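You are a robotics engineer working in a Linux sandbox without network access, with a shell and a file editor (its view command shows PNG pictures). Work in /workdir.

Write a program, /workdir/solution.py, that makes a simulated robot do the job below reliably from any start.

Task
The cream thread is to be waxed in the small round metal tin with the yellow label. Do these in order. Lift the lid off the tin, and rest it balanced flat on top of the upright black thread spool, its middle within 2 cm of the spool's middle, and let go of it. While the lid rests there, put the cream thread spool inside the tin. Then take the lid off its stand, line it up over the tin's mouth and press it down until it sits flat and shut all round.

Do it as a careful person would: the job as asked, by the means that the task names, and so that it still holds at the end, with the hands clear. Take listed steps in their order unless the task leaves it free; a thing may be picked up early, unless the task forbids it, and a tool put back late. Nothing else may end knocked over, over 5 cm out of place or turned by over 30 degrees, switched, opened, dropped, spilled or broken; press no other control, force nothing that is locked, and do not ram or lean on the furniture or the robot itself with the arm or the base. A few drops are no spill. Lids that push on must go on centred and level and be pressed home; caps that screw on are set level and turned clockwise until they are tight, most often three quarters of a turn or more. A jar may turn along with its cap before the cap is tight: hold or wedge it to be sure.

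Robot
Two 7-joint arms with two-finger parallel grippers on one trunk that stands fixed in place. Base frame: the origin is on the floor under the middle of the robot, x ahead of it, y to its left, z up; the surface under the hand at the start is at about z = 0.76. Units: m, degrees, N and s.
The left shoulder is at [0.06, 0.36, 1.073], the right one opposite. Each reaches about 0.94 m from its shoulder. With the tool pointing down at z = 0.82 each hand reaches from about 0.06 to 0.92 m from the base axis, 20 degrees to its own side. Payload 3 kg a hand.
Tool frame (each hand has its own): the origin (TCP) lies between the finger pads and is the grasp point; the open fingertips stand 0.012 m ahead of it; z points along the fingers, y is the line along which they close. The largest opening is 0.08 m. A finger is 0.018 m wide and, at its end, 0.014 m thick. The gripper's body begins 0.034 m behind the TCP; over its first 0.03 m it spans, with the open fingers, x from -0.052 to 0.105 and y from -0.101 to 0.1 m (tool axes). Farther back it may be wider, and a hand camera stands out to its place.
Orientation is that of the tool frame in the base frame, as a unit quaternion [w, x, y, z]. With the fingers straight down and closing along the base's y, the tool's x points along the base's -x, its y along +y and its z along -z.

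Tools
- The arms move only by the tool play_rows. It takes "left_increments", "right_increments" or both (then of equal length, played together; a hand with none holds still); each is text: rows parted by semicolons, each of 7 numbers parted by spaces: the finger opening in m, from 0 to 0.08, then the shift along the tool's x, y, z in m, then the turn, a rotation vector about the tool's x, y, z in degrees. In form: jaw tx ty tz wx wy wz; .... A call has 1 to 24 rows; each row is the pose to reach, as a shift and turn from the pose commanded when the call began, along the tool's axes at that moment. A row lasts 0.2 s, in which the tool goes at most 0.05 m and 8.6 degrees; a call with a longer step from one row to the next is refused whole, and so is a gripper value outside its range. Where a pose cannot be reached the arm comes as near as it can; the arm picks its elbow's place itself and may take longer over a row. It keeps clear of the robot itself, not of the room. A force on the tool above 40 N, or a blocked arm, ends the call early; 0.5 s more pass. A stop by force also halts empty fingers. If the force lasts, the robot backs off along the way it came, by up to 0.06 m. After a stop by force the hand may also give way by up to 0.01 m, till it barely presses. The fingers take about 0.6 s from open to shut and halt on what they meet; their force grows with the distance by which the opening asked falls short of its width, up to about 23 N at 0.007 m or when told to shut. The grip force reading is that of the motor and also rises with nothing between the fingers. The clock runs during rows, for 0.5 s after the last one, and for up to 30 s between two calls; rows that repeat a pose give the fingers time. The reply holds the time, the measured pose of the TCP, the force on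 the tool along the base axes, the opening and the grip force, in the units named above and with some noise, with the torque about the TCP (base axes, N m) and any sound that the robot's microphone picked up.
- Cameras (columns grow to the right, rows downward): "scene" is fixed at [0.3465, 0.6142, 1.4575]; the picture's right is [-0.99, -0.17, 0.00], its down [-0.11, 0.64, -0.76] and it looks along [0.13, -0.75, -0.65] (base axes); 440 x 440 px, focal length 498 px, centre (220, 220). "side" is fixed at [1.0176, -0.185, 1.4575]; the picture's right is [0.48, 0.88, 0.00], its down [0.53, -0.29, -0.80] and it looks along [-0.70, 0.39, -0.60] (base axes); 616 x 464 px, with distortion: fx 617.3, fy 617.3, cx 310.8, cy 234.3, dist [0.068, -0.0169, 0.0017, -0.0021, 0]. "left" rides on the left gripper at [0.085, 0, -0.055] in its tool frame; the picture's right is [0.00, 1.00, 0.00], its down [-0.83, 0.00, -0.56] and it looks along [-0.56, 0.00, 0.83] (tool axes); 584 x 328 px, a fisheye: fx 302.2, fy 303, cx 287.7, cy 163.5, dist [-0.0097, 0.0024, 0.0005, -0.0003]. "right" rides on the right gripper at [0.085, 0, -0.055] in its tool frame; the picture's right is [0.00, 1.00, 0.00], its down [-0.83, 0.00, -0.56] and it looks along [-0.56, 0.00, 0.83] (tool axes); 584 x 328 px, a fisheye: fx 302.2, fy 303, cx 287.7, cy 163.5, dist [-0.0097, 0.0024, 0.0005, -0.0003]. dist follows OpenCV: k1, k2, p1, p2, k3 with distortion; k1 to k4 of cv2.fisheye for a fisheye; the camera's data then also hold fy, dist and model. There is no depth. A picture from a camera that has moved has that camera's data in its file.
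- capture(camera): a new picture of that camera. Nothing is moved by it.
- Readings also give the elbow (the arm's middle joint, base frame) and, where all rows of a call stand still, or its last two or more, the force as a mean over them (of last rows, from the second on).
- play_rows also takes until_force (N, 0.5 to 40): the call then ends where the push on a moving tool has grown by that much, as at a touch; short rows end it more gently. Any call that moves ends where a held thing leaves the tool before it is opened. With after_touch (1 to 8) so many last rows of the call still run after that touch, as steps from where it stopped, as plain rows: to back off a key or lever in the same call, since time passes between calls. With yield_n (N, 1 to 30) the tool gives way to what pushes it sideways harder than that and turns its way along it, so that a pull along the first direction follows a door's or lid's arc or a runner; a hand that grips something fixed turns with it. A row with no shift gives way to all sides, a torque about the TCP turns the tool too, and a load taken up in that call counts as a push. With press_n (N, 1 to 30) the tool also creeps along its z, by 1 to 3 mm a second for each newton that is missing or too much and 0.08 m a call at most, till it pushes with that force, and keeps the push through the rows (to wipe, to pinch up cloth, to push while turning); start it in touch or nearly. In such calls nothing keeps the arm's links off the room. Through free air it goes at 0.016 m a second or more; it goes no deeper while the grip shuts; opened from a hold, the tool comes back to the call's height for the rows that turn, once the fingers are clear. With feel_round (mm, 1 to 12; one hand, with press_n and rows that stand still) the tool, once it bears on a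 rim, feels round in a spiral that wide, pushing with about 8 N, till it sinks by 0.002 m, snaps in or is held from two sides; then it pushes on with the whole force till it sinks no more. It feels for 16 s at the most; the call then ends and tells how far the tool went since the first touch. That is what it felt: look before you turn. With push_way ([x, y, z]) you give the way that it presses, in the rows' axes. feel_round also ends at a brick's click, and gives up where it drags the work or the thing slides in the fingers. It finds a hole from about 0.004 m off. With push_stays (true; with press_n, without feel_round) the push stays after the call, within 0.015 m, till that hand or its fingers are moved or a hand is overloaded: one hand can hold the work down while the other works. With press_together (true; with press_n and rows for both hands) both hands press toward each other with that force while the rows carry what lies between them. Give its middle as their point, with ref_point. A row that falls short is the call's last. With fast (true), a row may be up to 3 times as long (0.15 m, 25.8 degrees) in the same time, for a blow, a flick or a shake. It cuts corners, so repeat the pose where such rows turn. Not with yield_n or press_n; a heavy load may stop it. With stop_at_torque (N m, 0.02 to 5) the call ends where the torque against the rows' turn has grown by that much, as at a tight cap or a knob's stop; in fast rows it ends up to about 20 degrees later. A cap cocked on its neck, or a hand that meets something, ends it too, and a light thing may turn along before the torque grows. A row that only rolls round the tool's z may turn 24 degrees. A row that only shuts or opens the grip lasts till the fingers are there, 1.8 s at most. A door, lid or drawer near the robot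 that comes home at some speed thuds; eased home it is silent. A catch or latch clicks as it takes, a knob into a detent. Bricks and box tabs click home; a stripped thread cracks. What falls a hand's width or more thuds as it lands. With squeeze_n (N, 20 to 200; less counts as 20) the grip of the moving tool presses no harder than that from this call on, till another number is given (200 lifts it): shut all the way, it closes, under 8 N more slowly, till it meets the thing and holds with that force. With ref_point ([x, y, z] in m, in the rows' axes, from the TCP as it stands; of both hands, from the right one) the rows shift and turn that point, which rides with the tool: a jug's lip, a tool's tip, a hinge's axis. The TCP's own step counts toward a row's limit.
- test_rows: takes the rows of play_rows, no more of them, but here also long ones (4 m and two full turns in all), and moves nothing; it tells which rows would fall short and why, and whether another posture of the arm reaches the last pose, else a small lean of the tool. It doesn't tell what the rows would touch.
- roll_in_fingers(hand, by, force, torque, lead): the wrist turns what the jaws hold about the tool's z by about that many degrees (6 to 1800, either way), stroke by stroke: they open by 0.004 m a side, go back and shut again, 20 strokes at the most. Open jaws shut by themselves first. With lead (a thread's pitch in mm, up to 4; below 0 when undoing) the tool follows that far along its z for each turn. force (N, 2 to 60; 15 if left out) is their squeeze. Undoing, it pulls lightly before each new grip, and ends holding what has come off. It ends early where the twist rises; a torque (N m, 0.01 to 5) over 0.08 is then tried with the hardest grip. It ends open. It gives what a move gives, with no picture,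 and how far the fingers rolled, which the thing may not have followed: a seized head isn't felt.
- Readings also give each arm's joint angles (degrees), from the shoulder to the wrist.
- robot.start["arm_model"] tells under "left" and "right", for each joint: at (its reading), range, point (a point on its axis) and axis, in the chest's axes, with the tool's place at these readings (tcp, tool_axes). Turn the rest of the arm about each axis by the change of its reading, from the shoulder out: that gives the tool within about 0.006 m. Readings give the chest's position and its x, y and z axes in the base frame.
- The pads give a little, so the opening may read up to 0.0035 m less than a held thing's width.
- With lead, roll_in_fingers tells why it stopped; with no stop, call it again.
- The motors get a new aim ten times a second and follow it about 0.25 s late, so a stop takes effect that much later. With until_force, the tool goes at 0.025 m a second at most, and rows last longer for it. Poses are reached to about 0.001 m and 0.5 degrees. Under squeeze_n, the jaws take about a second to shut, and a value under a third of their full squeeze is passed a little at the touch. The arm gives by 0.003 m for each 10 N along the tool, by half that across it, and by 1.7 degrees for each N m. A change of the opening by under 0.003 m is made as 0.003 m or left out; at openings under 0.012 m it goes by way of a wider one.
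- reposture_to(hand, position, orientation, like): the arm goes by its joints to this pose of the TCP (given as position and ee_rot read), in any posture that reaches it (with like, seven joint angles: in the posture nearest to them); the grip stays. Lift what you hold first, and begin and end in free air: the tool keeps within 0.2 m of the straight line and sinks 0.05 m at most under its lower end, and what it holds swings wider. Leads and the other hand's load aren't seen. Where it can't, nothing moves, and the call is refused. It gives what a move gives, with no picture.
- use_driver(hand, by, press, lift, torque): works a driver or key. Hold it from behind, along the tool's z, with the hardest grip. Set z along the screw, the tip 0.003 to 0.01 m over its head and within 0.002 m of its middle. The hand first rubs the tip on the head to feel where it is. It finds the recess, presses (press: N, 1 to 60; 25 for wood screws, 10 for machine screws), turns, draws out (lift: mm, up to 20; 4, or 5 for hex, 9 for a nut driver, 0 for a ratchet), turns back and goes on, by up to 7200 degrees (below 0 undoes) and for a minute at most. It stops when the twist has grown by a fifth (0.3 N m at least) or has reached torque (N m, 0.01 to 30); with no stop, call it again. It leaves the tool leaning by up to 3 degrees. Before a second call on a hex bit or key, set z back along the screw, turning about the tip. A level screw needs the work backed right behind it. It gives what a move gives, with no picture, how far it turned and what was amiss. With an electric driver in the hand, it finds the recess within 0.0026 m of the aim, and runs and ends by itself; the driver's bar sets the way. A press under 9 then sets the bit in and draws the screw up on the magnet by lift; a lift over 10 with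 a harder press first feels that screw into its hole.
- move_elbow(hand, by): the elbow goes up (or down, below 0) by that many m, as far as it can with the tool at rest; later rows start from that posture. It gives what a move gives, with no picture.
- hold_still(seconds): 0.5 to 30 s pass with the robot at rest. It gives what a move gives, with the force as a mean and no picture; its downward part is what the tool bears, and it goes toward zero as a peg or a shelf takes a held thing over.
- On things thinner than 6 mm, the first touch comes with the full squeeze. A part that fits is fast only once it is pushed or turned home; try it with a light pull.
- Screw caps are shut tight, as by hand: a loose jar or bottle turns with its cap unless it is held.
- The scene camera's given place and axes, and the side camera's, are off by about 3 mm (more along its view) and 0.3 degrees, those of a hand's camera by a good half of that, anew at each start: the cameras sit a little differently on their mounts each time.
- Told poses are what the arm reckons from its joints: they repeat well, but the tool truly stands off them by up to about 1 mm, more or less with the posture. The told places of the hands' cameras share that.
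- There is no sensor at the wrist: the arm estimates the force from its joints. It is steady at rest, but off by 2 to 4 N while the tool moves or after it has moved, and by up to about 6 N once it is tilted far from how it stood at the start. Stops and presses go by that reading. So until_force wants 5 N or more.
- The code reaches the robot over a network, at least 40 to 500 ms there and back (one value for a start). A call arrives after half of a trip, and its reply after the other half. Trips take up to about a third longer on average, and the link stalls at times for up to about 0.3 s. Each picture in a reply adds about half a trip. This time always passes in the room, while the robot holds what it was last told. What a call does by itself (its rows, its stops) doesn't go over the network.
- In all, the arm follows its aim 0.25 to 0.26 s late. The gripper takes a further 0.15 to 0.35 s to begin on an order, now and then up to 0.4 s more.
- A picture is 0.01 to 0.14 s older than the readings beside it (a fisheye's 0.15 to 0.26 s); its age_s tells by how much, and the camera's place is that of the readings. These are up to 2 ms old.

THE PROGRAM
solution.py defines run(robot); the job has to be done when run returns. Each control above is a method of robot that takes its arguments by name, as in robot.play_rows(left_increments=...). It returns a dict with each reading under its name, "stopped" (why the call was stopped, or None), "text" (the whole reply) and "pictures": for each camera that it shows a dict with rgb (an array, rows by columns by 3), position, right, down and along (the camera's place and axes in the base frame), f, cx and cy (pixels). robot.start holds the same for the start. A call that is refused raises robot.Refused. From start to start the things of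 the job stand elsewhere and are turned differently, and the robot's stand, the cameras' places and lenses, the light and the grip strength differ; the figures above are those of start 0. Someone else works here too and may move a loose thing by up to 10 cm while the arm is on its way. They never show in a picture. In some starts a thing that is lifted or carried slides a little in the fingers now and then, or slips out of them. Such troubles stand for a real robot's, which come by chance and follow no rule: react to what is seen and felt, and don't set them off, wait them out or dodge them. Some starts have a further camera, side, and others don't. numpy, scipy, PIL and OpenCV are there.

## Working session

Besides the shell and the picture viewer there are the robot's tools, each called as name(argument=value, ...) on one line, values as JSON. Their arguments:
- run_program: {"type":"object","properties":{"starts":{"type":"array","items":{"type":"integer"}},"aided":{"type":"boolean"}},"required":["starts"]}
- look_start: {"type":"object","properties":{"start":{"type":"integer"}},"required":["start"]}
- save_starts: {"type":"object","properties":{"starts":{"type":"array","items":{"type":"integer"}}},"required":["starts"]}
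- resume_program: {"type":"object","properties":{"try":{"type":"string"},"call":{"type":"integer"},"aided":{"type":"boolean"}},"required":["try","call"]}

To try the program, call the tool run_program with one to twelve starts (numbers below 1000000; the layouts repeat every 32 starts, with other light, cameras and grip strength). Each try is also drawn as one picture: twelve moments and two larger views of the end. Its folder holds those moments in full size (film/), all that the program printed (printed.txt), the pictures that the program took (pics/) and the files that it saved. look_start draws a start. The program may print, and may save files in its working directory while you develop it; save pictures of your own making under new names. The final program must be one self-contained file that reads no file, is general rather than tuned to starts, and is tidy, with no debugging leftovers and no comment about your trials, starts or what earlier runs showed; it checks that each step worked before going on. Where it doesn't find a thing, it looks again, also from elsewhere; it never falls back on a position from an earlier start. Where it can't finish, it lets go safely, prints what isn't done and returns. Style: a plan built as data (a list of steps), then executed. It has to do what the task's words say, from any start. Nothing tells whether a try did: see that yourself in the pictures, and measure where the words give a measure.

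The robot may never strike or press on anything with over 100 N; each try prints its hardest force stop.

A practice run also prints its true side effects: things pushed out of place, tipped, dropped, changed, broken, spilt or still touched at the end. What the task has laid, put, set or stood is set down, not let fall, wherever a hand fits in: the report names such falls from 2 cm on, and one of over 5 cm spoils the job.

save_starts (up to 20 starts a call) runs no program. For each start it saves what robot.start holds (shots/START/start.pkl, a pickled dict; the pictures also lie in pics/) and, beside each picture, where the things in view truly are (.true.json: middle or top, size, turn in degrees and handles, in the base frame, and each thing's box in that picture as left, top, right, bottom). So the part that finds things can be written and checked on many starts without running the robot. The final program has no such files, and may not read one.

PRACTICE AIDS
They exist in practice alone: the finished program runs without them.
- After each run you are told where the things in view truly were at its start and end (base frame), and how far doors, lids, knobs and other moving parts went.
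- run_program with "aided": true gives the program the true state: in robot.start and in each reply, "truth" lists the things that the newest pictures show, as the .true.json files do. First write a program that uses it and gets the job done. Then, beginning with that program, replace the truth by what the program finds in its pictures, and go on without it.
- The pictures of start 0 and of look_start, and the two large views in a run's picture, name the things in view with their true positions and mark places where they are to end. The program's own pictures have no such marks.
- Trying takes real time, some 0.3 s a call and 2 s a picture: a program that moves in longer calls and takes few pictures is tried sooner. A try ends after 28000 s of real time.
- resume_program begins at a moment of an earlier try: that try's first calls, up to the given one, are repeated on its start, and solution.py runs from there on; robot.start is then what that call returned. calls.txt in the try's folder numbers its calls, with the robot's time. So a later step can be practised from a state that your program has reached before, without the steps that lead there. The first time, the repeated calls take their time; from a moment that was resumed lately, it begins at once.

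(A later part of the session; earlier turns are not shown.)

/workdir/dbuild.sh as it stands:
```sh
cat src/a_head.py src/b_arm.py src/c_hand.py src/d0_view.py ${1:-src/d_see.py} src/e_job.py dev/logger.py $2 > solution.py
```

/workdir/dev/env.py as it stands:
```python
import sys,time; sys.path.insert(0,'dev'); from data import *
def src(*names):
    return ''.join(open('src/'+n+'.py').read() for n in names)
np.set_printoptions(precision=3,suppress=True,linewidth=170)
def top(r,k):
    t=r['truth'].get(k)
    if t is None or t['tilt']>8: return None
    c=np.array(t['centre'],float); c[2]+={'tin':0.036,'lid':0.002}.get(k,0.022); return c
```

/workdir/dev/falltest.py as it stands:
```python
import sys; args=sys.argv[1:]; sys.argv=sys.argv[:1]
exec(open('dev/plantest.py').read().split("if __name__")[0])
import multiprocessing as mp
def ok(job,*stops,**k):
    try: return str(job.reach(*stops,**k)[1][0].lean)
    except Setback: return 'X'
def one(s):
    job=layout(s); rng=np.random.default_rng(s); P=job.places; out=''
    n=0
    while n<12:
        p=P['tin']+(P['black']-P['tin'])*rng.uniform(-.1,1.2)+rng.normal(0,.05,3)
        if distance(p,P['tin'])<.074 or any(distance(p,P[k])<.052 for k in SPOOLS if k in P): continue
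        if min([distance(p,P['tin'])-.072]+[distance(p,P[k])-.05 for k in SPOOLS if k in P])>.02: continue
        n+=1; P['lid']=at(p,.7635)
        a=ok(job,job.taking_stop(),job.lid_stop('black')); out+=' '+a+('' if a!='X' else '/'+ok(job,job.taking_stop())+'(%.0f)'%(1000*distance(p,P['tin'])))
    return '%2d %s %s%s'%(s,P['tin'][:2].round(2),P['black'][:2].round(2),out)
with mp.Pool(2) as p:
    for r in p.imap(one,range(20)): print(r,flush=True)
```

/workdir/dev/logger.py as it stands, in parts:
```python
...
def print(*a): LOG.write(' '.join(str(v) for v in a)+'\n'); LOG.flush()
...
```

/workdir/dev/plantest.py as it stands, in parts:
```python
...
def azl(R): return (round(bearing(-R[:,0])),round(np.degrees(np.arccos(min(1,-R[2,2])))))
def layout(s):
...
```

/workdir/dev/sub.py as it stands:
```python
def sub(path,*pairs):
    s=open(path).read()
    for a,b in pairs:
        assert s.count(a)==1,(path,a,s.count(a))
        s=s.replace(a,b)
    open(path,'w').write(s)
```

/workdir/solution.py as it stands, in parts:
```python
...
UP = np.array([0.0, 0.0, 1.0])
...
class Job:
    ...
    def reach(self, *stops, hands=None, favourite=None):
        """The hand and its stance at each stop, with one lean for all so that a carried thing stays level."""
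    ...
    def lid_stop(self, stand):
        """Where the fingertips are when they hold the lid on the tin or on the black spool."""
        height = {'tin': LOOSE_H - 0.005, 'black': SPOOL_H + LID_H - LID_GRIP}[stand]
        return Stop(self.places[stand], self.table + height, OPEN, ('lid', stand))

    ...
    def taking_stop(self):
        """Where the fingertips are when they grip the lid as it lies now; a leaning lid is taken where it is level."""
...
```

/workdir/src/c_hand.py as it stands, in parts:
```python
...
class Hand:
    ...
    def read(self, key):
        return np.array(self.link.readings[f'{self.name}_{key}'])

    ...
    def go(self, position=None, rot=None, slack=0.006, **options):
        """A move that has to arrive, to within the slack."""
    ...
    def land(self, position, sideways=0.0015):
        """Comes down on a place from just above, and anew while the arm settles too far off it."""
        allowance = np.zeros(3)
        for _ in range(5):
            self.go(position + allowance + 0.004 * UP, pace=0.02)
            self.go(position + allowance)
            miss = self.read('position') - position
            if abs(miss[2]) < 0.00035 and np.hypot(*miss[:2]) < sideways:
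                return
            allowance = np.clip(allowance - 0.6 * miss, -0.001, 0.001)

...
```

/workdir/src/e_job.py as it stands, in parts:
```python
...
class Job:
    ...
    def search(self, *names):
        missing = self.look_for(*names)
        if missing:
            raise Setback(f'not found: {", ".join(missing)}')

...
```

```bash
cd /workdir; cat src/d0_view.py src/d_see.py | head -420
```

```text
# ---------------------------------------------------------------- seeing

# Tones are weights on the logarithms of red, green and blue; their differences hold in any light.
WARMTH, YELLOW, LIGHT = np.array([[1, 0, -1], [-1, 2, -1], [1 / 3, 1 / 3, 1 / 3]], np.float32)
SPOKES = np.array([heading(degrees) for degrees in range(0, 360, 6)])
GRID = 0.0015
MOUNT_DOUBT = np.repeat([0.002, 0.003], 3)


class View:
    """A picture from a hand camera, with the geometry to read it in the base frame."""

    def __init__(self, picture, mount):
        self.image = cv2.GaussianBlur(np.float32(picture['rgb']), (0, 0), 0.6) + 3
        self.wood = np.log(np.median(self.image.reshape(-1, 3), axis=0))
        self.focal, self.middle = np.array([picture['f'], picture['fy']]), np.array([picture['cx'], picture['cy']])
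        self.dist = picture['dist']
        self.told = np.array(picture['position']), np.array([picture[key] for key in ('right', 'down', 'along')]).T
        self.remount(np.zeros(6) if mount is None else mount)

    def remount(self, mount):
        """Corrects the told place of the camera by a shift and a turn, both in its own axes."""
        position, axes = self.told
        self.position, self.axes = position + axes @ mount[:3], axes @ Rotation.from_rotvec(mount[3:]).as_matrix()

    def project(self, points):
        local = (points - self.position) @ self.axes
        off_axis = np.hypot(local[..., 0], local[..., 1]) + 1e-9
        angle = np.arctan2(off_axis, local[..., 2])
        bent = angle * np.polyval([*self.dist[::-1], 1], angle ** 2)
        return local[..., :2] * (bent / off_axis)[..., None] * self.focal + self.middle

    def on_level(self, points, z):
        """Where the lines of sight through the points meet the level z."""
        sights = points - self.position
        return self.position + sights * (z - self.position[2]) / sights[..., 2:]

    def slant(self, point):
        """The angle of the line of sight to the point from straight down."""
        return np.degrees(np.arctan2(distance(point, self.position), self.position[2] - point[2]))

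    def blur(self, point):
        """How far an edge that is seen at this point may be off."""
        return 0.0003 + 0.003 * np.linalg.norm(point - self.position)

    def shows(self, points, above_fingers=False):
        height, width = self.image.shape[:2]
        last_row = self.middle[1] + 0.27 * self.focal[1] if above_fingers else height - 1
        pixels = self.project(points)
        return np.all((pixels >= 0) & (pixels <= [width - 1, last_row]), axis=-1)

    def colours(self, points):
        """The logarithms of the colours seen toward a table of points; the wood's outside the picture."""
        pixels = np.float32(self.project(points))
        return np.log(cv2.remap(self.image, pixels, None, cv2.INTER_LINEAR, borderValue=np.exp(self.wood).tolist()))

    def colour(self, points):
        return np.median(self.colours(points).reshape(-1, 3), axis=0)

    def chart(self, z):
        """The bench at the level z as if seen from straight above: a grid of points and their colours."""
        reach = np.clip(2 * (self.position[2] - z), 0.16, 0.5)
        spans = [np.arange(max(low, middle - reach), min(high, middle + reach), GRID)
                 for (low, high), middle in zip(BENCH, self.position)]
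        points = np.stack(np.meshgrid(*spans, [z], indexing='ij'), axis=-1)[:, :, 0]
        return points, self.colours(points)

    def edge(self, centre, radius, reach, tone, step):
        """A point on each spoke of a round edge near this radius, and whether the tone falls by `step` there."""
        width, pitch = 8, max(0.0002, 0.0008 * np.linalg.norm(centre - self.position))
        count = int(reach / pitch) + width
        points = ring(centre, radius - count * pitch, radius + count * pitch, 2 * count + 1)
        kernel = np.sign(np.arange(width, -width - 1, -1))[None] * np.hanning(2 * width + 3)[1:-1]
        colours, kernel = self.colours(points), 2 * kernel / np.abs(kernel).sum()
        fall = cv2.filter2D(colours @ tone, -1, kernel)[:, width:-width]
        change = np.linalg.norm(cv2.filter2D(np.exp(colours), -1, kernel), axis=2)[:, width:-width]
        strongest = np.argmax(change * (fall > 0.6 * fall.max(1, keepdims=True)), axis=1)
        found = points[np.arange(len(points)), strongest + width]
        return found, (fall.max(1) > step) & self.shows(found)


def ring(centre, inner, outer, steps=5):
    return centre + SPOKES[:, None] * np.linspace(inner, outer, steps)[None, :, None]


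def around(chart, inner, outer):
    """The mean of a chart over a ring around each of its points."""
    offsets = GRID * np.arange(-int(outer / GRID), int(outer / GRID) + 1)
    radii = np.hypot(*np.meshgrid(offsets, offsets))
    kernel = np.float32((radii >= inner) & (radii <= outer))
    return cv2.filter2D(np.float32(chart), -1, kernel / kernel.sum())


def peaks(view, points, score, least, count):
    """The best few local peaks of a score over a chart."""
    found = (score > least) & (score == cv2.dilate(score, np.ones((15, 15))))
    ranked = points[found][np.argsort(-score[found])]
    return [point for point in ranked if view.slant(point) < 72][:count]


def fit_circle(points, radii, centre, slack, stiffness=1e-5):
    """Centre and scale of the circles of these radii that most points lie on, and how many points do."""
    def misses(guess):
        return np.r_[np.hypot(*(points[:, :2] - guess[:2]).T) - guess[2] * radii, 0.0]

    def cost(guess):
        return np.r_[np.arctan(misses(guess) / width) * width, stiffness * (guess[2] - 1)]

    guess = np.r_[centre[:2], 1.0]
    for width in (4 * slack, slack):
        guess = least_squares(cost, guess, x_scale=[0.001, 0.001, 0.05]).x
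    return at(guess, centre[2]), guess[2], np.sum(np.abs(misses(guess)[:-1]) < slack)


def measure_dot(view, centre):
    """The middle of the lid's yellow dot near this point, its height told by its size; or None."""
    for reach in (0.006, 0.005, 0.002):
        points, sharp = view.edge(centre, DOT_R, reach, WARMTH + YELLOW, 0.15)
        centre, scale, count = fit_circle(points[sharp], DOT_R, centre, view.blur(centre))
        if not 0.5 < scale < 2:
            return None
        centre = view.position + (centre - view.position) / scale
    contrast = view.colour(ring(centre, 0, 0.007)) - view.colours(ring(centre, 0.014, 0.028))
    least, usual, most = np.percentile(contrast @ WARMTH, [8, 50, 92])
    yellow = np.median(contrast @ YELLOW)
    if np.linalg.norm(centre - view.position) < 0.26:   # close by, the shape is proof enough even in glare
        return centre if count >= 44 and usual > 0.2 and 0.1 < yellow < 0.8 else None
    return centre if count >= 44 and least > 0.2 and most - least < 0.6 and 0.25 < yellow < 0.8 else None


def measure_mouth(view, centre):
    """The middle of the open tin's mouth near this point, from its near lip and its far rim; or None."""
    near = SPOKES @ heading(bearing(view.position - centre))
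    for reach in (0.005, 0.003, 0.0015):
        lip, on_lip = view.edge(centre + LIP_Z * UP, LIP_R, reach, WARMTH, 0.12)
        rim, on_rim = view.edge(centre + RIM_Z * UP, RIM_R, reach, -WARMTH, 0.08)
        lip, rim = lip[on_lip & (near > -0.1)], rim[on_rim & (near < 0.4)]
        radii = np.repeat([LIP_R, RIM_R], [len(lip), len(rim)])
        centre, _, count = fit_circle(np.vstack([lip, rim]), radii, centre, view.blur(centre), stiffness=0.3)
    wax = view.colour(ring(centre, 0.012, 0.024)) - view.colour(ring(centre, 0.031, 0.035))
    return centre if count >= 36 and wax @ WARMTH > 0.25 and wax @ YELLOW > 0.18 else None


def measure_spool(view, centre):
    """The name and the middle of the top of an upright spool near this point; or None."""
    pale = (view.wood - view.colour(ring(centre, 0.006, 0.011))) @ WARMTH > 0.25
    for reach in (0.004, 0.002) if pale else ():
        points, sharp = view.edge(centre, SPOOL_R, reach, LIGHT - WARMTH, 0.12)
        centre, scale, count = fit_circle(points[sharp], SPOOL_R, centre, view.blur(centre))
    if pale and (count < 44 or not 0.92 < scale < 1.12):
        return None
    toward, top = bearing(view.position - centre), ring(centre, 0.006, 0.011)
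    side = np.array([[centre + 0.011 * heading(toward + turn) - depth * UP for turn in range(-24, 25, 12)]
                     for depth in np.linspace(0.018, 0.027, 5)])
    flange = view.colour(top)
    thread = view.colour(side) - flange
    hole = np.percentile((view.colours(ring(centre, 0, 0.002)) - flange) @ LIGHT, 20)
    if hole > -0.25 or not 15 < view.slant(centre) < MOST_SLANT or not view.shows(side, True).all():
        return None
    depth = thread @ LIGHT + 0.5 * hole
    if not pale:
        even = np.ptp(np.percentile(view.colours(top) @ LIGHT, [5, 95])) < 0.4
        return ('brown', centre) if even and depth < -1.5 and thread @ LIGHT < -0.8 else None
    if depth < -2.12:
        return 'black', centre
    return ('cream', centre) if thread @ YELLOW > 0.02 else None


def measure_lying_spool(view, centre):
    """The middle and the heading of a pale spool that lies on its side near this point, by its outline; or None."""
    rims = np.vstack([SPOOL_R * SPOKES[::2] + end * SPOOL_H / 2 * UP for end in (-1, 1)])

    def misses(guess):
        solid = at(guess, centre[2]) + Rotation.from_euler('ZY', [guess[2], 90], degrees=True).apply(rims)
        normals = Rotation.from_euler('z', guess[2], degrees=True).apply(SPOKES).T
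        outline = np.max(view.on_level(solid, centre[2]) @ normals, axis=0)
        return np.arctan(np.max(points @ normals - outline, axis=1) / slack)

    slack, guesses = 0.001 + view.blur(centre), [np.r_[centre[:2], yaw] for yaw in (0, 60, 120)]
    for _ in range(2):
        points, sharp = view.edge(centre, 0.026, 0.015, -WARMTH, 0.15)
        points = points[sharp]
        if len(points) < 40:
            return None
        fits = [least_squares(misses, guess, x_scale=[0.001, 0.001, 5], max_nfev=25) for guess in guesses]
        fit = min(fits, key=lambda fit: fit.cost)
        centre, guesses = at(fit.x, centre[2]), [fit.x]
    thread = view.colours(ring(centre, 0, 0.008)) - view.colour(ring(centre, 0.032, 0.04))
    if np.sum(np.abs(fit.fun) < np.pi / 4) < 44 or np.percentile(thread @ LIGHT, 20) < 0.25:
        return None
    return (centre, fit.x[2]) if view.shows(ring(centre, 0.03, 0.03, 1), above_fingers=True).all() else None


def fit_lid(view, centre, table, radius, tone, step, tilts):
    """The middle and the axes of a disc on the lid whose outline is seen near this point; or None.

    The lid either lies flat at any height, or touches the bench with about one of these tilts (rotation vectors).
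    """
    def pose(guess):
        if len(guess) == 3:
            return guess, np.eye(3)
        turn = Rotation.from_rotvec([*guess[2:], 0]).as_matrix()
        return at(guess, table + LID_H / 2 + LID_R * np.hypot(*turn[2, :2])), turn

    def misses(guess):
        middle, turn = pose(guess)
        outline = np.max(view.on_level(middle + radius * SPOKES @ turn.T, centre[2]) @ SPOKES.T, axis=0)
        return np.arctan(np.max(points @ SPOKES.T - outline, axis=1) / slack)

    guesses = [centre] + [np.r_[centre[:2], turn[:2]] for turn in tilts]
    for reach, slack in ((0.006 + radius / 6, 0.002), (0.008, view.blur(centre))):
        points, sharp = view.edge(centre, radius, reach, tone, step)
        points = points[sharp]
        if len(points) < 40:
            return None
        fits = [least_squares(misses, guess, x_scale=[0.001, 0.001] + ([0.003] if len(guess) == 3 else [0.05, 0.05]),
                              max_nfev=20) for guess in guesses]
        best, guesses = min(fits, key=lambda fit: fit.cost * len(fit.x)), [fit.x for fit in fits]
        centre = view.on_level(pose(best.x)[0], centre[2])
    return pose(best.x) if np.sum(np.abs(best.fun) < np.pi / 4) >= 42 else None


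def lid_colours(view, middle, turn):
    """The colours of the lid's dot and of its surroundings, less that of its face."""
    dot, face, beyond = (view.colours(middle + ring(0, *radii) @ turn.T).reshape(-1, 3)
                         for radii in ((0, 0.007), (0.015, 0.026), (0.04, 0.046)))
    return np.median(dot, axis=0) - np.median(face, axis=0), beyond - np.median(face, axis=0)


def find_fallen_lid(view, table):
    """The middle of a lid that lies low, either way up, and its top's normal; or None. It shows as a grey disc."""
    points, colours = view.chart(table + 0.01)
    grey = np.clip((view.wood - colours) @ WARMTH, 0, 0.7)
    for point in peaks(view, points, around(grey, 0.018, 0.03) - around(grey, 0.037, 0.044), 0.15, 4):
        pose = view.slant(point) < 55 and fit_lid(view, point, table, FACE_R, -WARMTH, 0.12, 0.25 * SPOKES[::15])
        if pose and tilt(pose[1][:, 2]) < 35 and -0.01 < pose[0][2] - table < 0.032:
            dot, beyond = lid_colours(view, *pose)
            if np.percentile(beyond @ WARMTH, 30) > 0.2:
                middle = view.on_level(pose[0], table + LID_H) if pose[0][2] < table + 0.008 else pose[0] + 0.002 * UP
                return middle, pose[1][:, 2] * (1 if dot @ YELLOW > 0.15 else -1)
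    return None


def find_leaning_lid(view, table, spool):
    """The middle of a lid that leans on this spool, and its top's normal; or None. Only its dot stands out then."""
    points, colours = view.chart(table + 0.03)
    yellow = np.clip((colours - view.wood) @ YELLOW, -0.1, 0.4) * ((colours - view.wood) @ LIGHT > -0.5)
    near = np.linalg.norm(points[..., :2] - spool[:2], axis=2) < 0.045
    for point in peaks(view, points, near * (around(yellow, 0, 0.005) - around(yellow, 0.014, 0.02)), 0.15, 2):
        away = bearing(point - spool)
        pose = fit_lid(view, point, table, DOT_R, YELLOW + (WARMTH + LIGHT) / 2, 0.05, [heading(away + 90)])
        if pose and tilt(pose[1][:, 2]) > 35 and pose[1][:, 2] @ heading(away) > 0.5:
            if 0.2 < lid_colours(view, *pose)[0] @ YELLOW < 0.6:
                return pose[0], pose[1][:, 2]
    return None


def find_lying_spool(view, table):
    points, colours = view.chart(table + SPOOL_R)
    score = np.minimum(*(around(tone, 0, 0.013) - around(tone, 0.029, 0.037)
                         for tone in (colours @ -WARMTH, colours @ LIGHT / 2)))
    spools = (measure_lying_spool(view, point) for point in peaks(view, points, score, 0.15, 8))
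    return next(filter(None, spools), None)


def find_spools(view, table):
    points, colours = view.chart(table + SPOOL_H)
    light, warmth = colours @ LIGHT, np.minimum(colours @ WARMTH, view.wood @ WARMTH)
    flange = around(light, 0.005, 0.011)
    uneven = np.sqrt(np.maximum(around(light ** 2, 0.005, 0.011) - flange ** 2, 0))
    holed = np.minimum(flange - around(light, 0, 0.002), 0.6) - 2 * uneven
    pale = np.maximum(around(warmth, 0.017, 0.022) - around(warmth, 0.005, 0.011), 0)
    spools = filter(None, [measure_spool(view, point) for point in peaks(view, points, holed + pale, 0.15, 8)])
    return dict(sorted(spools, key=lambda spool: -distance(spool[1], view.position)))


def find_dot(view, level):
    """The middle of the lid's top, if the lid lies at about this level or somewhat lower; or None."""
    points, colours = view.chart(level)
    waxy = colours @ (WARMTH + YELLOW)
    score = around(waxy, 0, 0.007) - around(waxy, 0.015, 0.023)
    dots = (measure_dot(view, point) for point in peaks(view, points, score, 0.3, 5))
    return next((dot for dot in dots if dot is not None), None)


def find_mouth(view, table):
    points, colours = view.chart(table + TIN_H)
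    waxy = colours @ (WARMTH + YELLOW)
    score = around(waxy, 0.012, 0.025) - around(waxy, 0.031, 0.036)
    mouths = (measure_mouth(view, point) for point in peaks(view, points, score, 0.3, 3))
    return next((mouth for mouth in mouths if mouth is not None), None)


def find_things(view, table, lid_fast):
    """The middles of the tops of the job's things that stand in the view, by name."""
    def plain(point):
        return point is not None and view.slant(point) < MOST_SLANT and view.shows(point, above_fingers=True)

    things = find_spools(view, table)
    dot, mouth = find_dot(view, table + SPOOL_H + 0.01), find_mouth(view, table)
    if plain(dot):
        levels = table + np.array([LID_H, SPOOL_H + LID_H, SHUT_H if lid_fast else LOOSE_H])
        level = min(levels, key=lambda z: abs(z - dot[2]))
        if abs(dot[2] - level) < 0.015:
            things['lid'] = view.on_level(dot, level)
    if plain(mouth):
        things['tin'] = mouth
    return things


def fit_mount(sightings):
    """The correction of the camera's place that makes the sightings (view, point) of one thing agree."""
    sights = [(point - view.position) @ view.axes for view, point in sightings]
    level = sightings[0][1][2]

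    def misses(mount):
        points = []
        for (view, _), sight in zip(sightings, sights):
            view.remount(mount)
            points.append(view.on_level(view.position + view.axes @ sight, level))
        return np.r_[(points - np.mean(points, axis=0)).ravel() / 0.0003, mount / MOUNT_DOUBT]

    return least_squares(misses, np.zeros(6), loss='soft_l1', f_scale=2, x_scale=MOUNT_DOUBT).x
```

```bash
cd /workdir; sed -n 55,110p runs/041_start19/log.txt | cut -c1-220; tail -25 runs/041_start19/trace.txt | cut -c1-200; cat dev/plantest.py
```

```text
    look_for (('cream',), [])
    reach ('right', [((0, 25), 7), ((0, 25), 6)], 't=214')
    sight r cream [ 0.8799 -0.1447  0.8035] err [-0.1  0.3]
    sight r cream [ 0.8807 -0.1445  0.8035] err [0.7 0.5]
    set_jaw ((0.0,), 0.0269, ['pop'])
    sight r tin [ 0.7037 -0.0801  0.8315] err [-0.3 -0.1]
    set_jaw ((0.031,), 0.0305, ['pop'])
    set_jaw ((0.0,), 0.0, ['pop'])
done: put the cream spool in the tin
    look_for (('lid', 'tin', 'black'), [])
    reach ('left', [((0, 14), 17), ((-40, 14), 10)], 't=248')
    sight l lid [0.8463 0.0852 0.807 ] err [-0.7  0.2]
    sight l lid [0.8462 0.0851 0.807 ] err [-0.8  0.1]
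    set_jaw ((0.0,), 0.0689, ['pop'])
    STOP stopped in row 1 (left hand): the held thing left the tool; the commanded pose is now the 
lay the lid on the tin: the lid has slipped out of the fingers
    look_for (('lid', 'tin', 'black'), [])
lay the lid on the tin: neither hand can reach there
    look_for (('lid', 'tin', 'black'), [])
lay the lid on the tin: neither hand can reach there
    look_for (('lid', 'tin', 'black'), [])
lay the lid on the tin: neither hand can reach there
    look_for (('lid', 'tin', 'black'), [])
lay the lid on the tin: neither hand can reach there
    look_for (('lid', 'tin', 'black'), [])
lay the lid on the tin: neither hand can reach there
    look_for (('lid', 'tin', 'black'), [])
lay the lid on the tin: neither hand can reach there
    look_for (('lid', 'tin', 'black'), [])
lay the lid on the tin: neither hand can reach there
not done: lay the lid on the tin; press the lid shut; take the hands away
243.1 r lower_spool/load_tin [ 0.705  -0.0801  0.8297] miss [ 0.4 -0.5 -0.1] 0.1 q [ 35.  40. -13. 107. -14.  11.  40.] F [ 1. -0.  0.] gap 0.0269 
244.9 r set_jaw/lower_spool [ 0.705  -0.0801  0.8297] miss [ 0.3 -0.2 -0.4] 0.1 q [ 35.  40. -13. 107. -14.  11.  40.] F [1. 1. 1.] gap 0.0305 
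247.2 r set_jaw/lower_spool [ 0.705  -0.0801  0.8297] miss [ 0.3 -0.5 -0.6] 0.1 q [ 35.  40. -13. 107. -14.  11.  40.] F [1. 0. 0.] gap 0.0000 
248.2 r leave_tin/lower_spool [ 0.705  -0.0801  0.8646] miss [ 0.3 -0.2 -0.9] 0.1 q [ 35.  36. -13. 108. -14.  14.  40.] F [ 1.  0. -1.] gap 0.0000 
249.5 r rise/park [ 0.705  -0.0801  0.95  ] miss [-0.  -0.7 -0.1] 0.1 q [ 35.  27. -12. 109. -14.  23.  37.] F [ 2.  1. -2.] gap 0.0000 
256.8 l travel/approach [0.8145 0.0844 0.95  ] miss [0.2 0.3 2.2] 0.1 q [21. 48. -0. 68. -6. 51. 24.] F [ 1. -0. -0.] gap 0.0798 
259.7 l go_near/approach [0.8233 0.0852 0.867 ] miss [-0.4  0.7  2.2] 0.2 q [21. 56. -0. 66. -6. 46. 25.] F [ 0. -2. -1.] gap 0.0798 
262.0 l descend/grip_lid [0.8495 0.0851 0.867 ] miss [-0.4  0.3  1.9] 0.1 q [20. 64. -0. 51. -6. 52. 23.] F [-1. -0. -0.] gap 0.0798 
264.4 l descend/grip_lid [0.8495 0.0851 0.8253] miss [0.2 0.2 2.1] 0.1 q [20. 69. -0. 49. -6. 50. 23.] F [ 0. -1. -1.] gap 0.0798 
265.1 l land/grip_lid [0.8495 0.0851 0.8173] miss [0.1 0.3 2.4] 0.1 q [20. 70. -0. 48. -6. 49. 23.] F [-0. -0. -0.] gap 0.0798 
265.9 l land/grip_lid [0.8495 0.0851 0.8133] miss [0.  0.3 2.3] 0.1 q [20. 70. -0. 48. -6. 49. 23.] F [-1. -0. -0.] gap 0.0798 
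266.6 l land/grip_lid [0.8494 0.085  0.8163] miss [0.1 0.3 2.3] 0.0 q [20. 70. -0. 48. -6. 49. 23.] F [-0. -0. -2.] gap 0.0798 
267.4 l land/grip_lid [0.8494 0.085  0.8123] miss [-0.   0.1  1.6] 0.1 q [20. 70. -0. 48. -6. 49. 23.] F [ 1.  0. -0.] gap 0.0798 
268.2 l land/grip_lid [0.8495 0.085  0.8163] miss [-0.2  0.2  1.9] 0.0 q [20. 70. -0. 48. -6. 49. 23.] F [ 0.  1. -0.] gap 0.0798 
268.9 l land/grip_lid [0.8495 0.085  0.8123] miss [-0.2  0.4  2. ] 0.1 q [20. 70. -0. 48. -6. 49. 23.] F [-0. -0. -0.] gap 0.0798 
269.7 l land/grip_lid [0.8496 0.0849 0.8163] miss [0.  0.3 2.3] 0.1 q [20. 70. -0. 48. -6. 49. 23.] F [ 0. -0. -1.] gap 0.0798 
270.4 l land/grip_lid [0.8496 0.0849 0.8123] miss [-0.3  0.2  1.7] 0.1 q [20. 70. -0. 48. -6. 49. 23.] F [-0.  0. -1.] gap 0.0798 
271.2 l land/grip_lid [0.8497 0.0849 0.8163] miss [-0.6  0.1  2.3] 0.1 q [20. 70. -0. 48. -6. 49. 23.] F [ 0.  0. -2.] gap 0.0798 
271.9 l land/grip_lid [0.8497 0.0849 0.8123] miss [-0.2 -0.2  1.6] 0.1 q [20. 70. -0. 48. -6. 49. 23.] F [-1. -0. -1.] gap 0.0798 
273.7 l set_jaw/grip_lid [0.8497 0.0849 0.8123] miss [-0.2 -0.2  1.6] 0.1 q [20. 70. -0. 48. -6. 49. 23.] F [-1. -0. -1.] gap 0.0689 
274.7 l pick_up/take_lid [0.8497 0.0849 0.8637] miss [ 0.  -0.1  1.6] 0.0 q [20. 64. -0. 51. -6. 52. 23.] F [-0. -1. -0.] gap 0.0694 
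275.3 l go_near/lay_lid [ 0.7751 -0.046   0.8737] miss [ 70.8 125.1  -7.5] 0.0 q [20. 64.  0. 52. -6. 51. 22.] F [ 0.  0. -1.] gap 0.0459 STOP
279.1 l rise/travel [0.8459 0.0791 0.95  ] miss [-0.3  0.  -0.9] 0.2 q [20. 58.  0. 51. -6. 59. 21.] F [ 0. -1. -1.] gap 0.0000 
280.7 l travel/look_for [0.8459 0.0791 1.    ] miss [ 0.2 -0.2  0.2] 0.1 q [20. 56.  0. 45. -5. 65. 20.] F [-0.  0. -0.] gap 0.0000 
285.6 l travel/look_for [0.7296 0.0834 1.    ] miss [-0.3  0.8  0.2] 0.2 q [25. 28. -2. 94. -6. 46. 25.] F [ 0. -0. -1.] gap 0.0000 
exec(open('dev/env.py').read()); exec(src('a_head','b_arm','c_hand','d0_view','d_see','e_job'))
import pickle
if len(sys.argv)>1: Arm.MOST_BENT=np.radians(float(sys.argv[1]))
class R: pass
def azl(R): return (round(bearing(-R[:,0])),round(np.degrees(np.arccos(min(1,-R[2,2])))))
def layout(s):
    r=R(); r.start=pickle.load(open(f'shots/{s}/start.pkl','rb')); job=Job(r); sp=[]
    for f in sorted(glob.glob(f'shots/{s}/**/*.true.json',recursive=True)):
        t=json.load(open(f)); t=t if isinstance(t,list) else t['things']
        for x in t:
            c=np.array(x['centre'])
            if x['name']=='lid': job.places['lid']=at(c,.8354); job.places['tin']=at(c,.831)
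            if x['name']=='thread spool':
                if x['yaw']==-90: job.places['brown']=at(c,.803)
                elif all(distance(c,p)>.01 for p in sp): sp.append(at(c,.803))
    sp.sort(key=lambda p:-p[1]); job.places['black'],job.places['cream']=sp
    return job
if __name__=='__main__':
  job=layout(0)
  for h in job.hands:
    print(h.name,np.degrees(h.arm.limits[3]),'park',[(p,None if q is None else np.degrees(q).round()) for p in (PARKED,[.38,.5,1.08],[.4,.52,1.08]) for q in [h.arm.posture(np.array(p)*[1,h.side,1],orientation(0))]])
    for lane in SWEEP_LANES:
        for x,lean in SWEEP_STATIONS:
            q=h.arm.posture(np.array([x,h.side*lane,SWEEP_Z]),orientation(0,lean)); print(lane,x,None if q is None else np.degrees(q).round())
  for s in range(20):
    job=layout(s); out=[]; t=time.time()
    def f(*stops):
        try: h,st=job.reach(*stops); out.append(h.name[0]+str([azl(x.rot) for x in st]).replace(' ','')+'%.0f/%.0f'%(max(x.cost for x in st),max(np.degrees(x.q[3]) for x in st))); h.mount=0
        except Setback: out.append('NONE')
    f(job.top_stop())
    try: h,p,az,*qs=job.hold_plan(); out.append('hold %s %d %.0f %.0f'%(h.name[0],az,np.degrees(qs[0][3]),np.degrees(qs[1][3])))
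    except Setback: out.append('NOHOLD')
    f(job.lid_stop('tin'),job.lid_stop('black')); job.places['lid']=job.places['black']+LID_H*UP
    f(Stop(job.places['cream'],.794,.052,('cream',)),job.mouth_stop()); del job.places['cream']
    f(job.lid_stop('black'),job.lid_stop('tin'))
    print(s,job.places['tin'][:2],*out,'%.1fs'%(time.time()-t))
```

View /workdir/runs/041_start19/film.png

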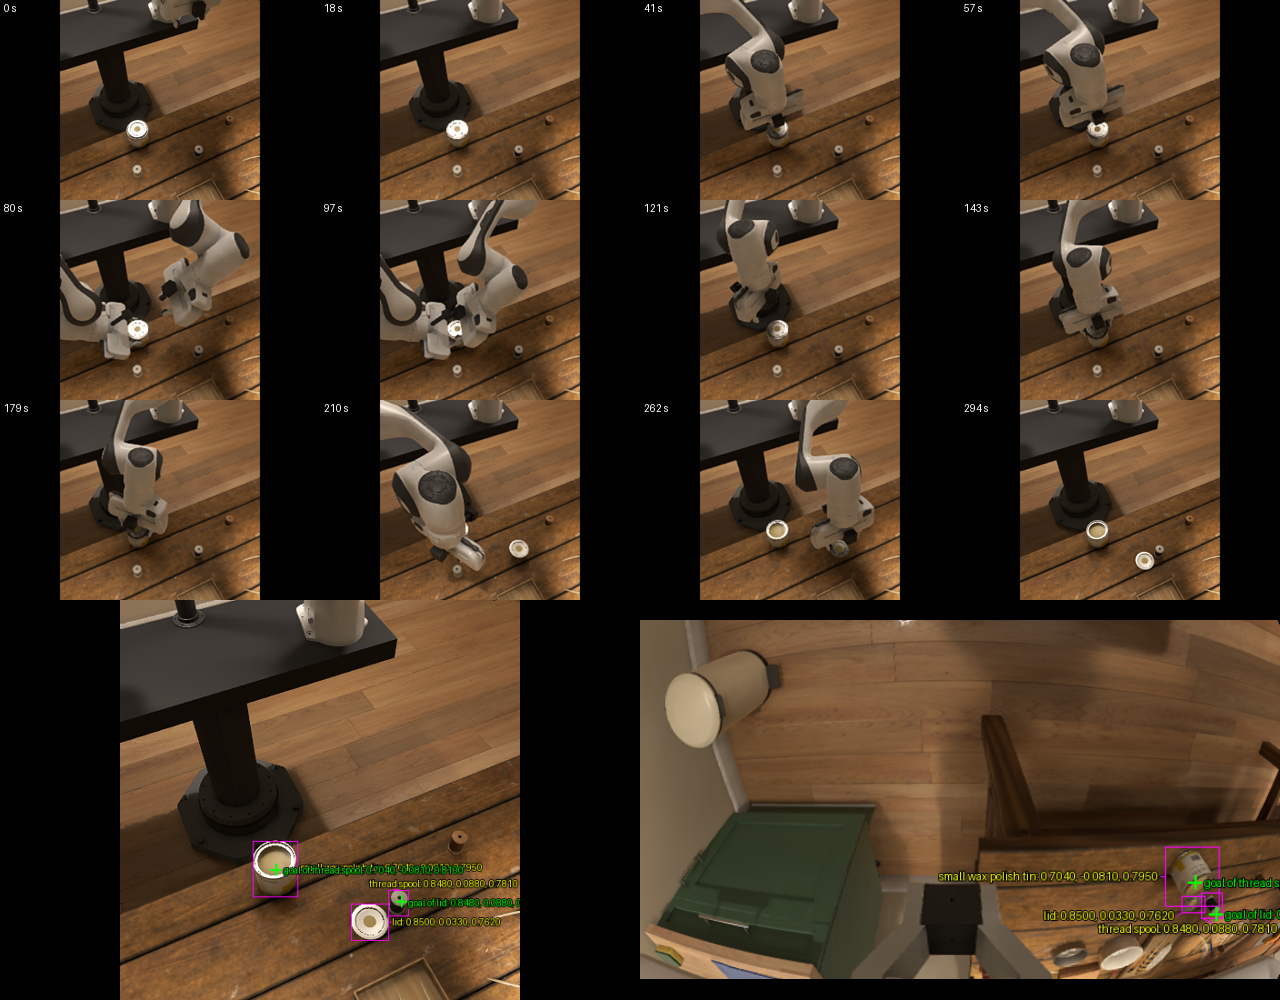

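```bash
cd /workdir; cat > /tmp/landstat.py <<'E'
import glob,re,numpy as np
rows=[]
for f in sorted(glob.glob('runs/03[6-9]_*/trace.txt')+glob.glob('runs/04*_*/trace.txt')):
    L=open(f).read().splitlines(); i=0
    while i<len(L):
        if ' land/' in L[i]:
            j=i
            while j<len(L) and ' land/' in L[j]: j+=1
            def P(l):
                m=re.search(r'\[([^\]]*)\] miss \[([^\]]*)\]',l); return np.array(m[1].split(),float),np.array(m[2].split(),float)
            p0,_=P(L[i+1]) if j>i+1 else P(L[i]); p,m=P(L[j-1])
            err=(p-p0)*1000+m
            rows.append((f.split('/')[1],L[i].split()[2],(j-i)//2,err.round(1),P(L[i])[1],p0[:2]))
            i=j
        else: i+=1
print(len(rows),'landings; unconverged:')
for r in rows:
    if r[2]>=5: print(*r)
E
python /tmp/landstat.py
```

```text
367 landings; unconverged:
036_start68 land/take_lid 5 [ 0.1  0.8 -0.5] [ 0.9  1.4 -0.1] [0.6544 0.167 ]
036_start71 land/lay_lid 5 [ 0.4  0.2 -0.8] [ 0.8  0.5 -1.8] [ 0.4369 -0.0751]
036_start73 land/lay_lid 5 [-0.1 -0.4  0.4] [-0.  -0.4  0.4] [0.4316 0.0025]
036_start77 land/pull_lid 5 [-0.2  0.3 -0. ] [-0.  -0.9 -0.5] [ 0.3168 -0.0936]
036_start77 land/lay_lid 5 [-0.9  0.2 -0.7] [-0.3  1.  -2.2] [ 0.3137 -0.092 ]
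036_start78 land/take_lid 5 [0.1 0.  0.7] [-0.7 -0.1  0.9] [ 0.4376 -0.0734]
037_start13 land/lay_lid 5 [ 0.3 -0.1  0. ] [ 0.2 -0.2 -0.9] [ 0.3172 -0.0934]
038_start1 land/lay_lid 5 [ 0.2 -0.1  0.7] [-0.4 -0.5  1. ] [ 0.3794 -0.21  ]
038_start11 land/grip_lid 5 [ 0.2  0.1 -0.8] [0.3 1.  0.5] [0.4365 0.1609]
038_start42 land/grip_lid 5 [-0.4 -0.1 -0.1] [-0.1  0.8 -0.1] [ 0.3025 -0.0572]
040_start106 land/grip_lid 5 [0.  0.6 0.4] [0.8 0.  0.4] [ 0.3092 -0.0594]
040_start107 land/lay_lid 5 [ 0.6 -0.1 -0.6] [ 1.5  0.1 -1.2] [ 0.3685 -0.0486]
040_start111 land/lay_lid 5 [-2.   0.1  0.4] [-2.7  0.5 -0. ] [ 0.6606 -0.1796]
041_start19 land/grip_lid 5 [-0.  -0.4  0.6] [0.1 0.3 2.4] [0.8495 0.0851]
```

```bash
cd /workdir; time python dev/falltest.py
```

```text
 0 [0.46 0.02] [0.45 0.14] 0 25 25 0 0 0 -25 25 14 0 14 0
 1 [ 0.38 -0.21] [0.36 0.02] 0 0 25 0 0 14 14 0 0 0 25 0
 2 [ 0.28 -0.11] [0.45 0.16] 14 0 14 0 0 25 0 14 0 0 0 25
 3 [ 0.37 -0.03] [0.49 0.13] 0 0 25 0 14 0 0 25 25 25 0 0
 4 [0.44 0.01] [0.65 0.17] 14 25 25 0 0 25 14 0 0 25 0 14
 5 [ 0.42 -0.1 ] [0.37 0.05] 0 25 14 0 0 14 0 0 0 0 25 25
 6 [0.41 0.07] [0.37 0.26] 0 0 0 14 0 0 0 14 25 0 0 0
 7 [ 0.44 -0.07] [0.41 0.16] 14 0 0 0 14 14 14 0 0 25 0 0
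 8 [ 0.36 -0.01] [0.43 0.22] 14 14 14 0 25 0 0 25 25 14 0 0
 9 [0.43 0.  ] [0.37 0.18] 0 0 0 0 0 25 0 25 25 0 0 14
10 [ 0.31 -0.06] [0.36 0.16] 0 14 25 0 0 25 25 0 14 14 25 25
11 [ 0.37 -0.05] [0.44 0.16] 0 0 25 0 0 14 14 0 25 0 0 14
12 [0.29 0.01] [0.5  0.14] 0 0 14 0 0 14 0 25 25 25 -25 0
13 [ 0.32 -0.1 ] [0.42 0.2 ] 0 0 0 0 25 0 -34 14 14 0 0 0
14 [ 0.44 -0.07] [0.45 0.27] 0 25 0 0 0 0 25 25 14 0 14 0
15 [ 0.66 -0.18] [0.8  0.28] 25 14 25 25 0 0 -34 0 0 0 25 X/25(83)
16 [ 0.55 -0.18] [0.57 0.18] 0 0 0 0 14 0 0 14 0 0 14 0
17 [ 0.36 -0.15] [0.36 0.2 ] 0 14 0 14 0 14 0 0 0 0 0 0
18 [ 0.42 -0.07] [0.39 0.09] 0 0 0 0 0 0 0 0 0 25 0 14
19 [ 0.7  -0.08] [0.85 0.08] 14 25 -34 14 14 14 X/X(74) X/X(190) 14 X/X(189) 14 X/X(283)
real	0m37.163s
user	1m10.359s
sys	0m0.076s
```

```bash
cd /workdir; cp -r src src_041; python - <<'E'
exec(open('dev/sub.py').read())
sub('src/c_hand.py',
("""            self.go(position + allowance + 0.004 * UP, pace=0.02)
            self.go(position + allowance)
""","""            self.go(position + allowance + 0.004 * UP, pace=0.02)
            most = np.maximum(0.001, np.abs(self.read('position') - self.position))     # what it misses by in free air
            self.go(position + allowance)
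"""),
("allowance = np.clip(allowance - 0.6 * miss, -0.001, 0.001)","allowance = np.clip(allowance - 0.6 * miss, -most, most)"))
E
awk 'length>120' src/*.py
cat > /tmp/t8.py <<'E'
import sys
exec(open('dev/plantest.py').read().split("if __name__")[0])
job=layout(8); job.places['lid']=np.array([.36,-.088,.7635])
h,st=job.reach(job.taking_stop(),job.lid_stop('black')); print(h.name,[(azl(s.rot),s.lean) for s in st])
E
python /tmp/t8.py; sh dbuild.sh; grep -c FAULT solution.py
```

```text
right [((110, 25), 25), ((50, 25), 25)]
0
```

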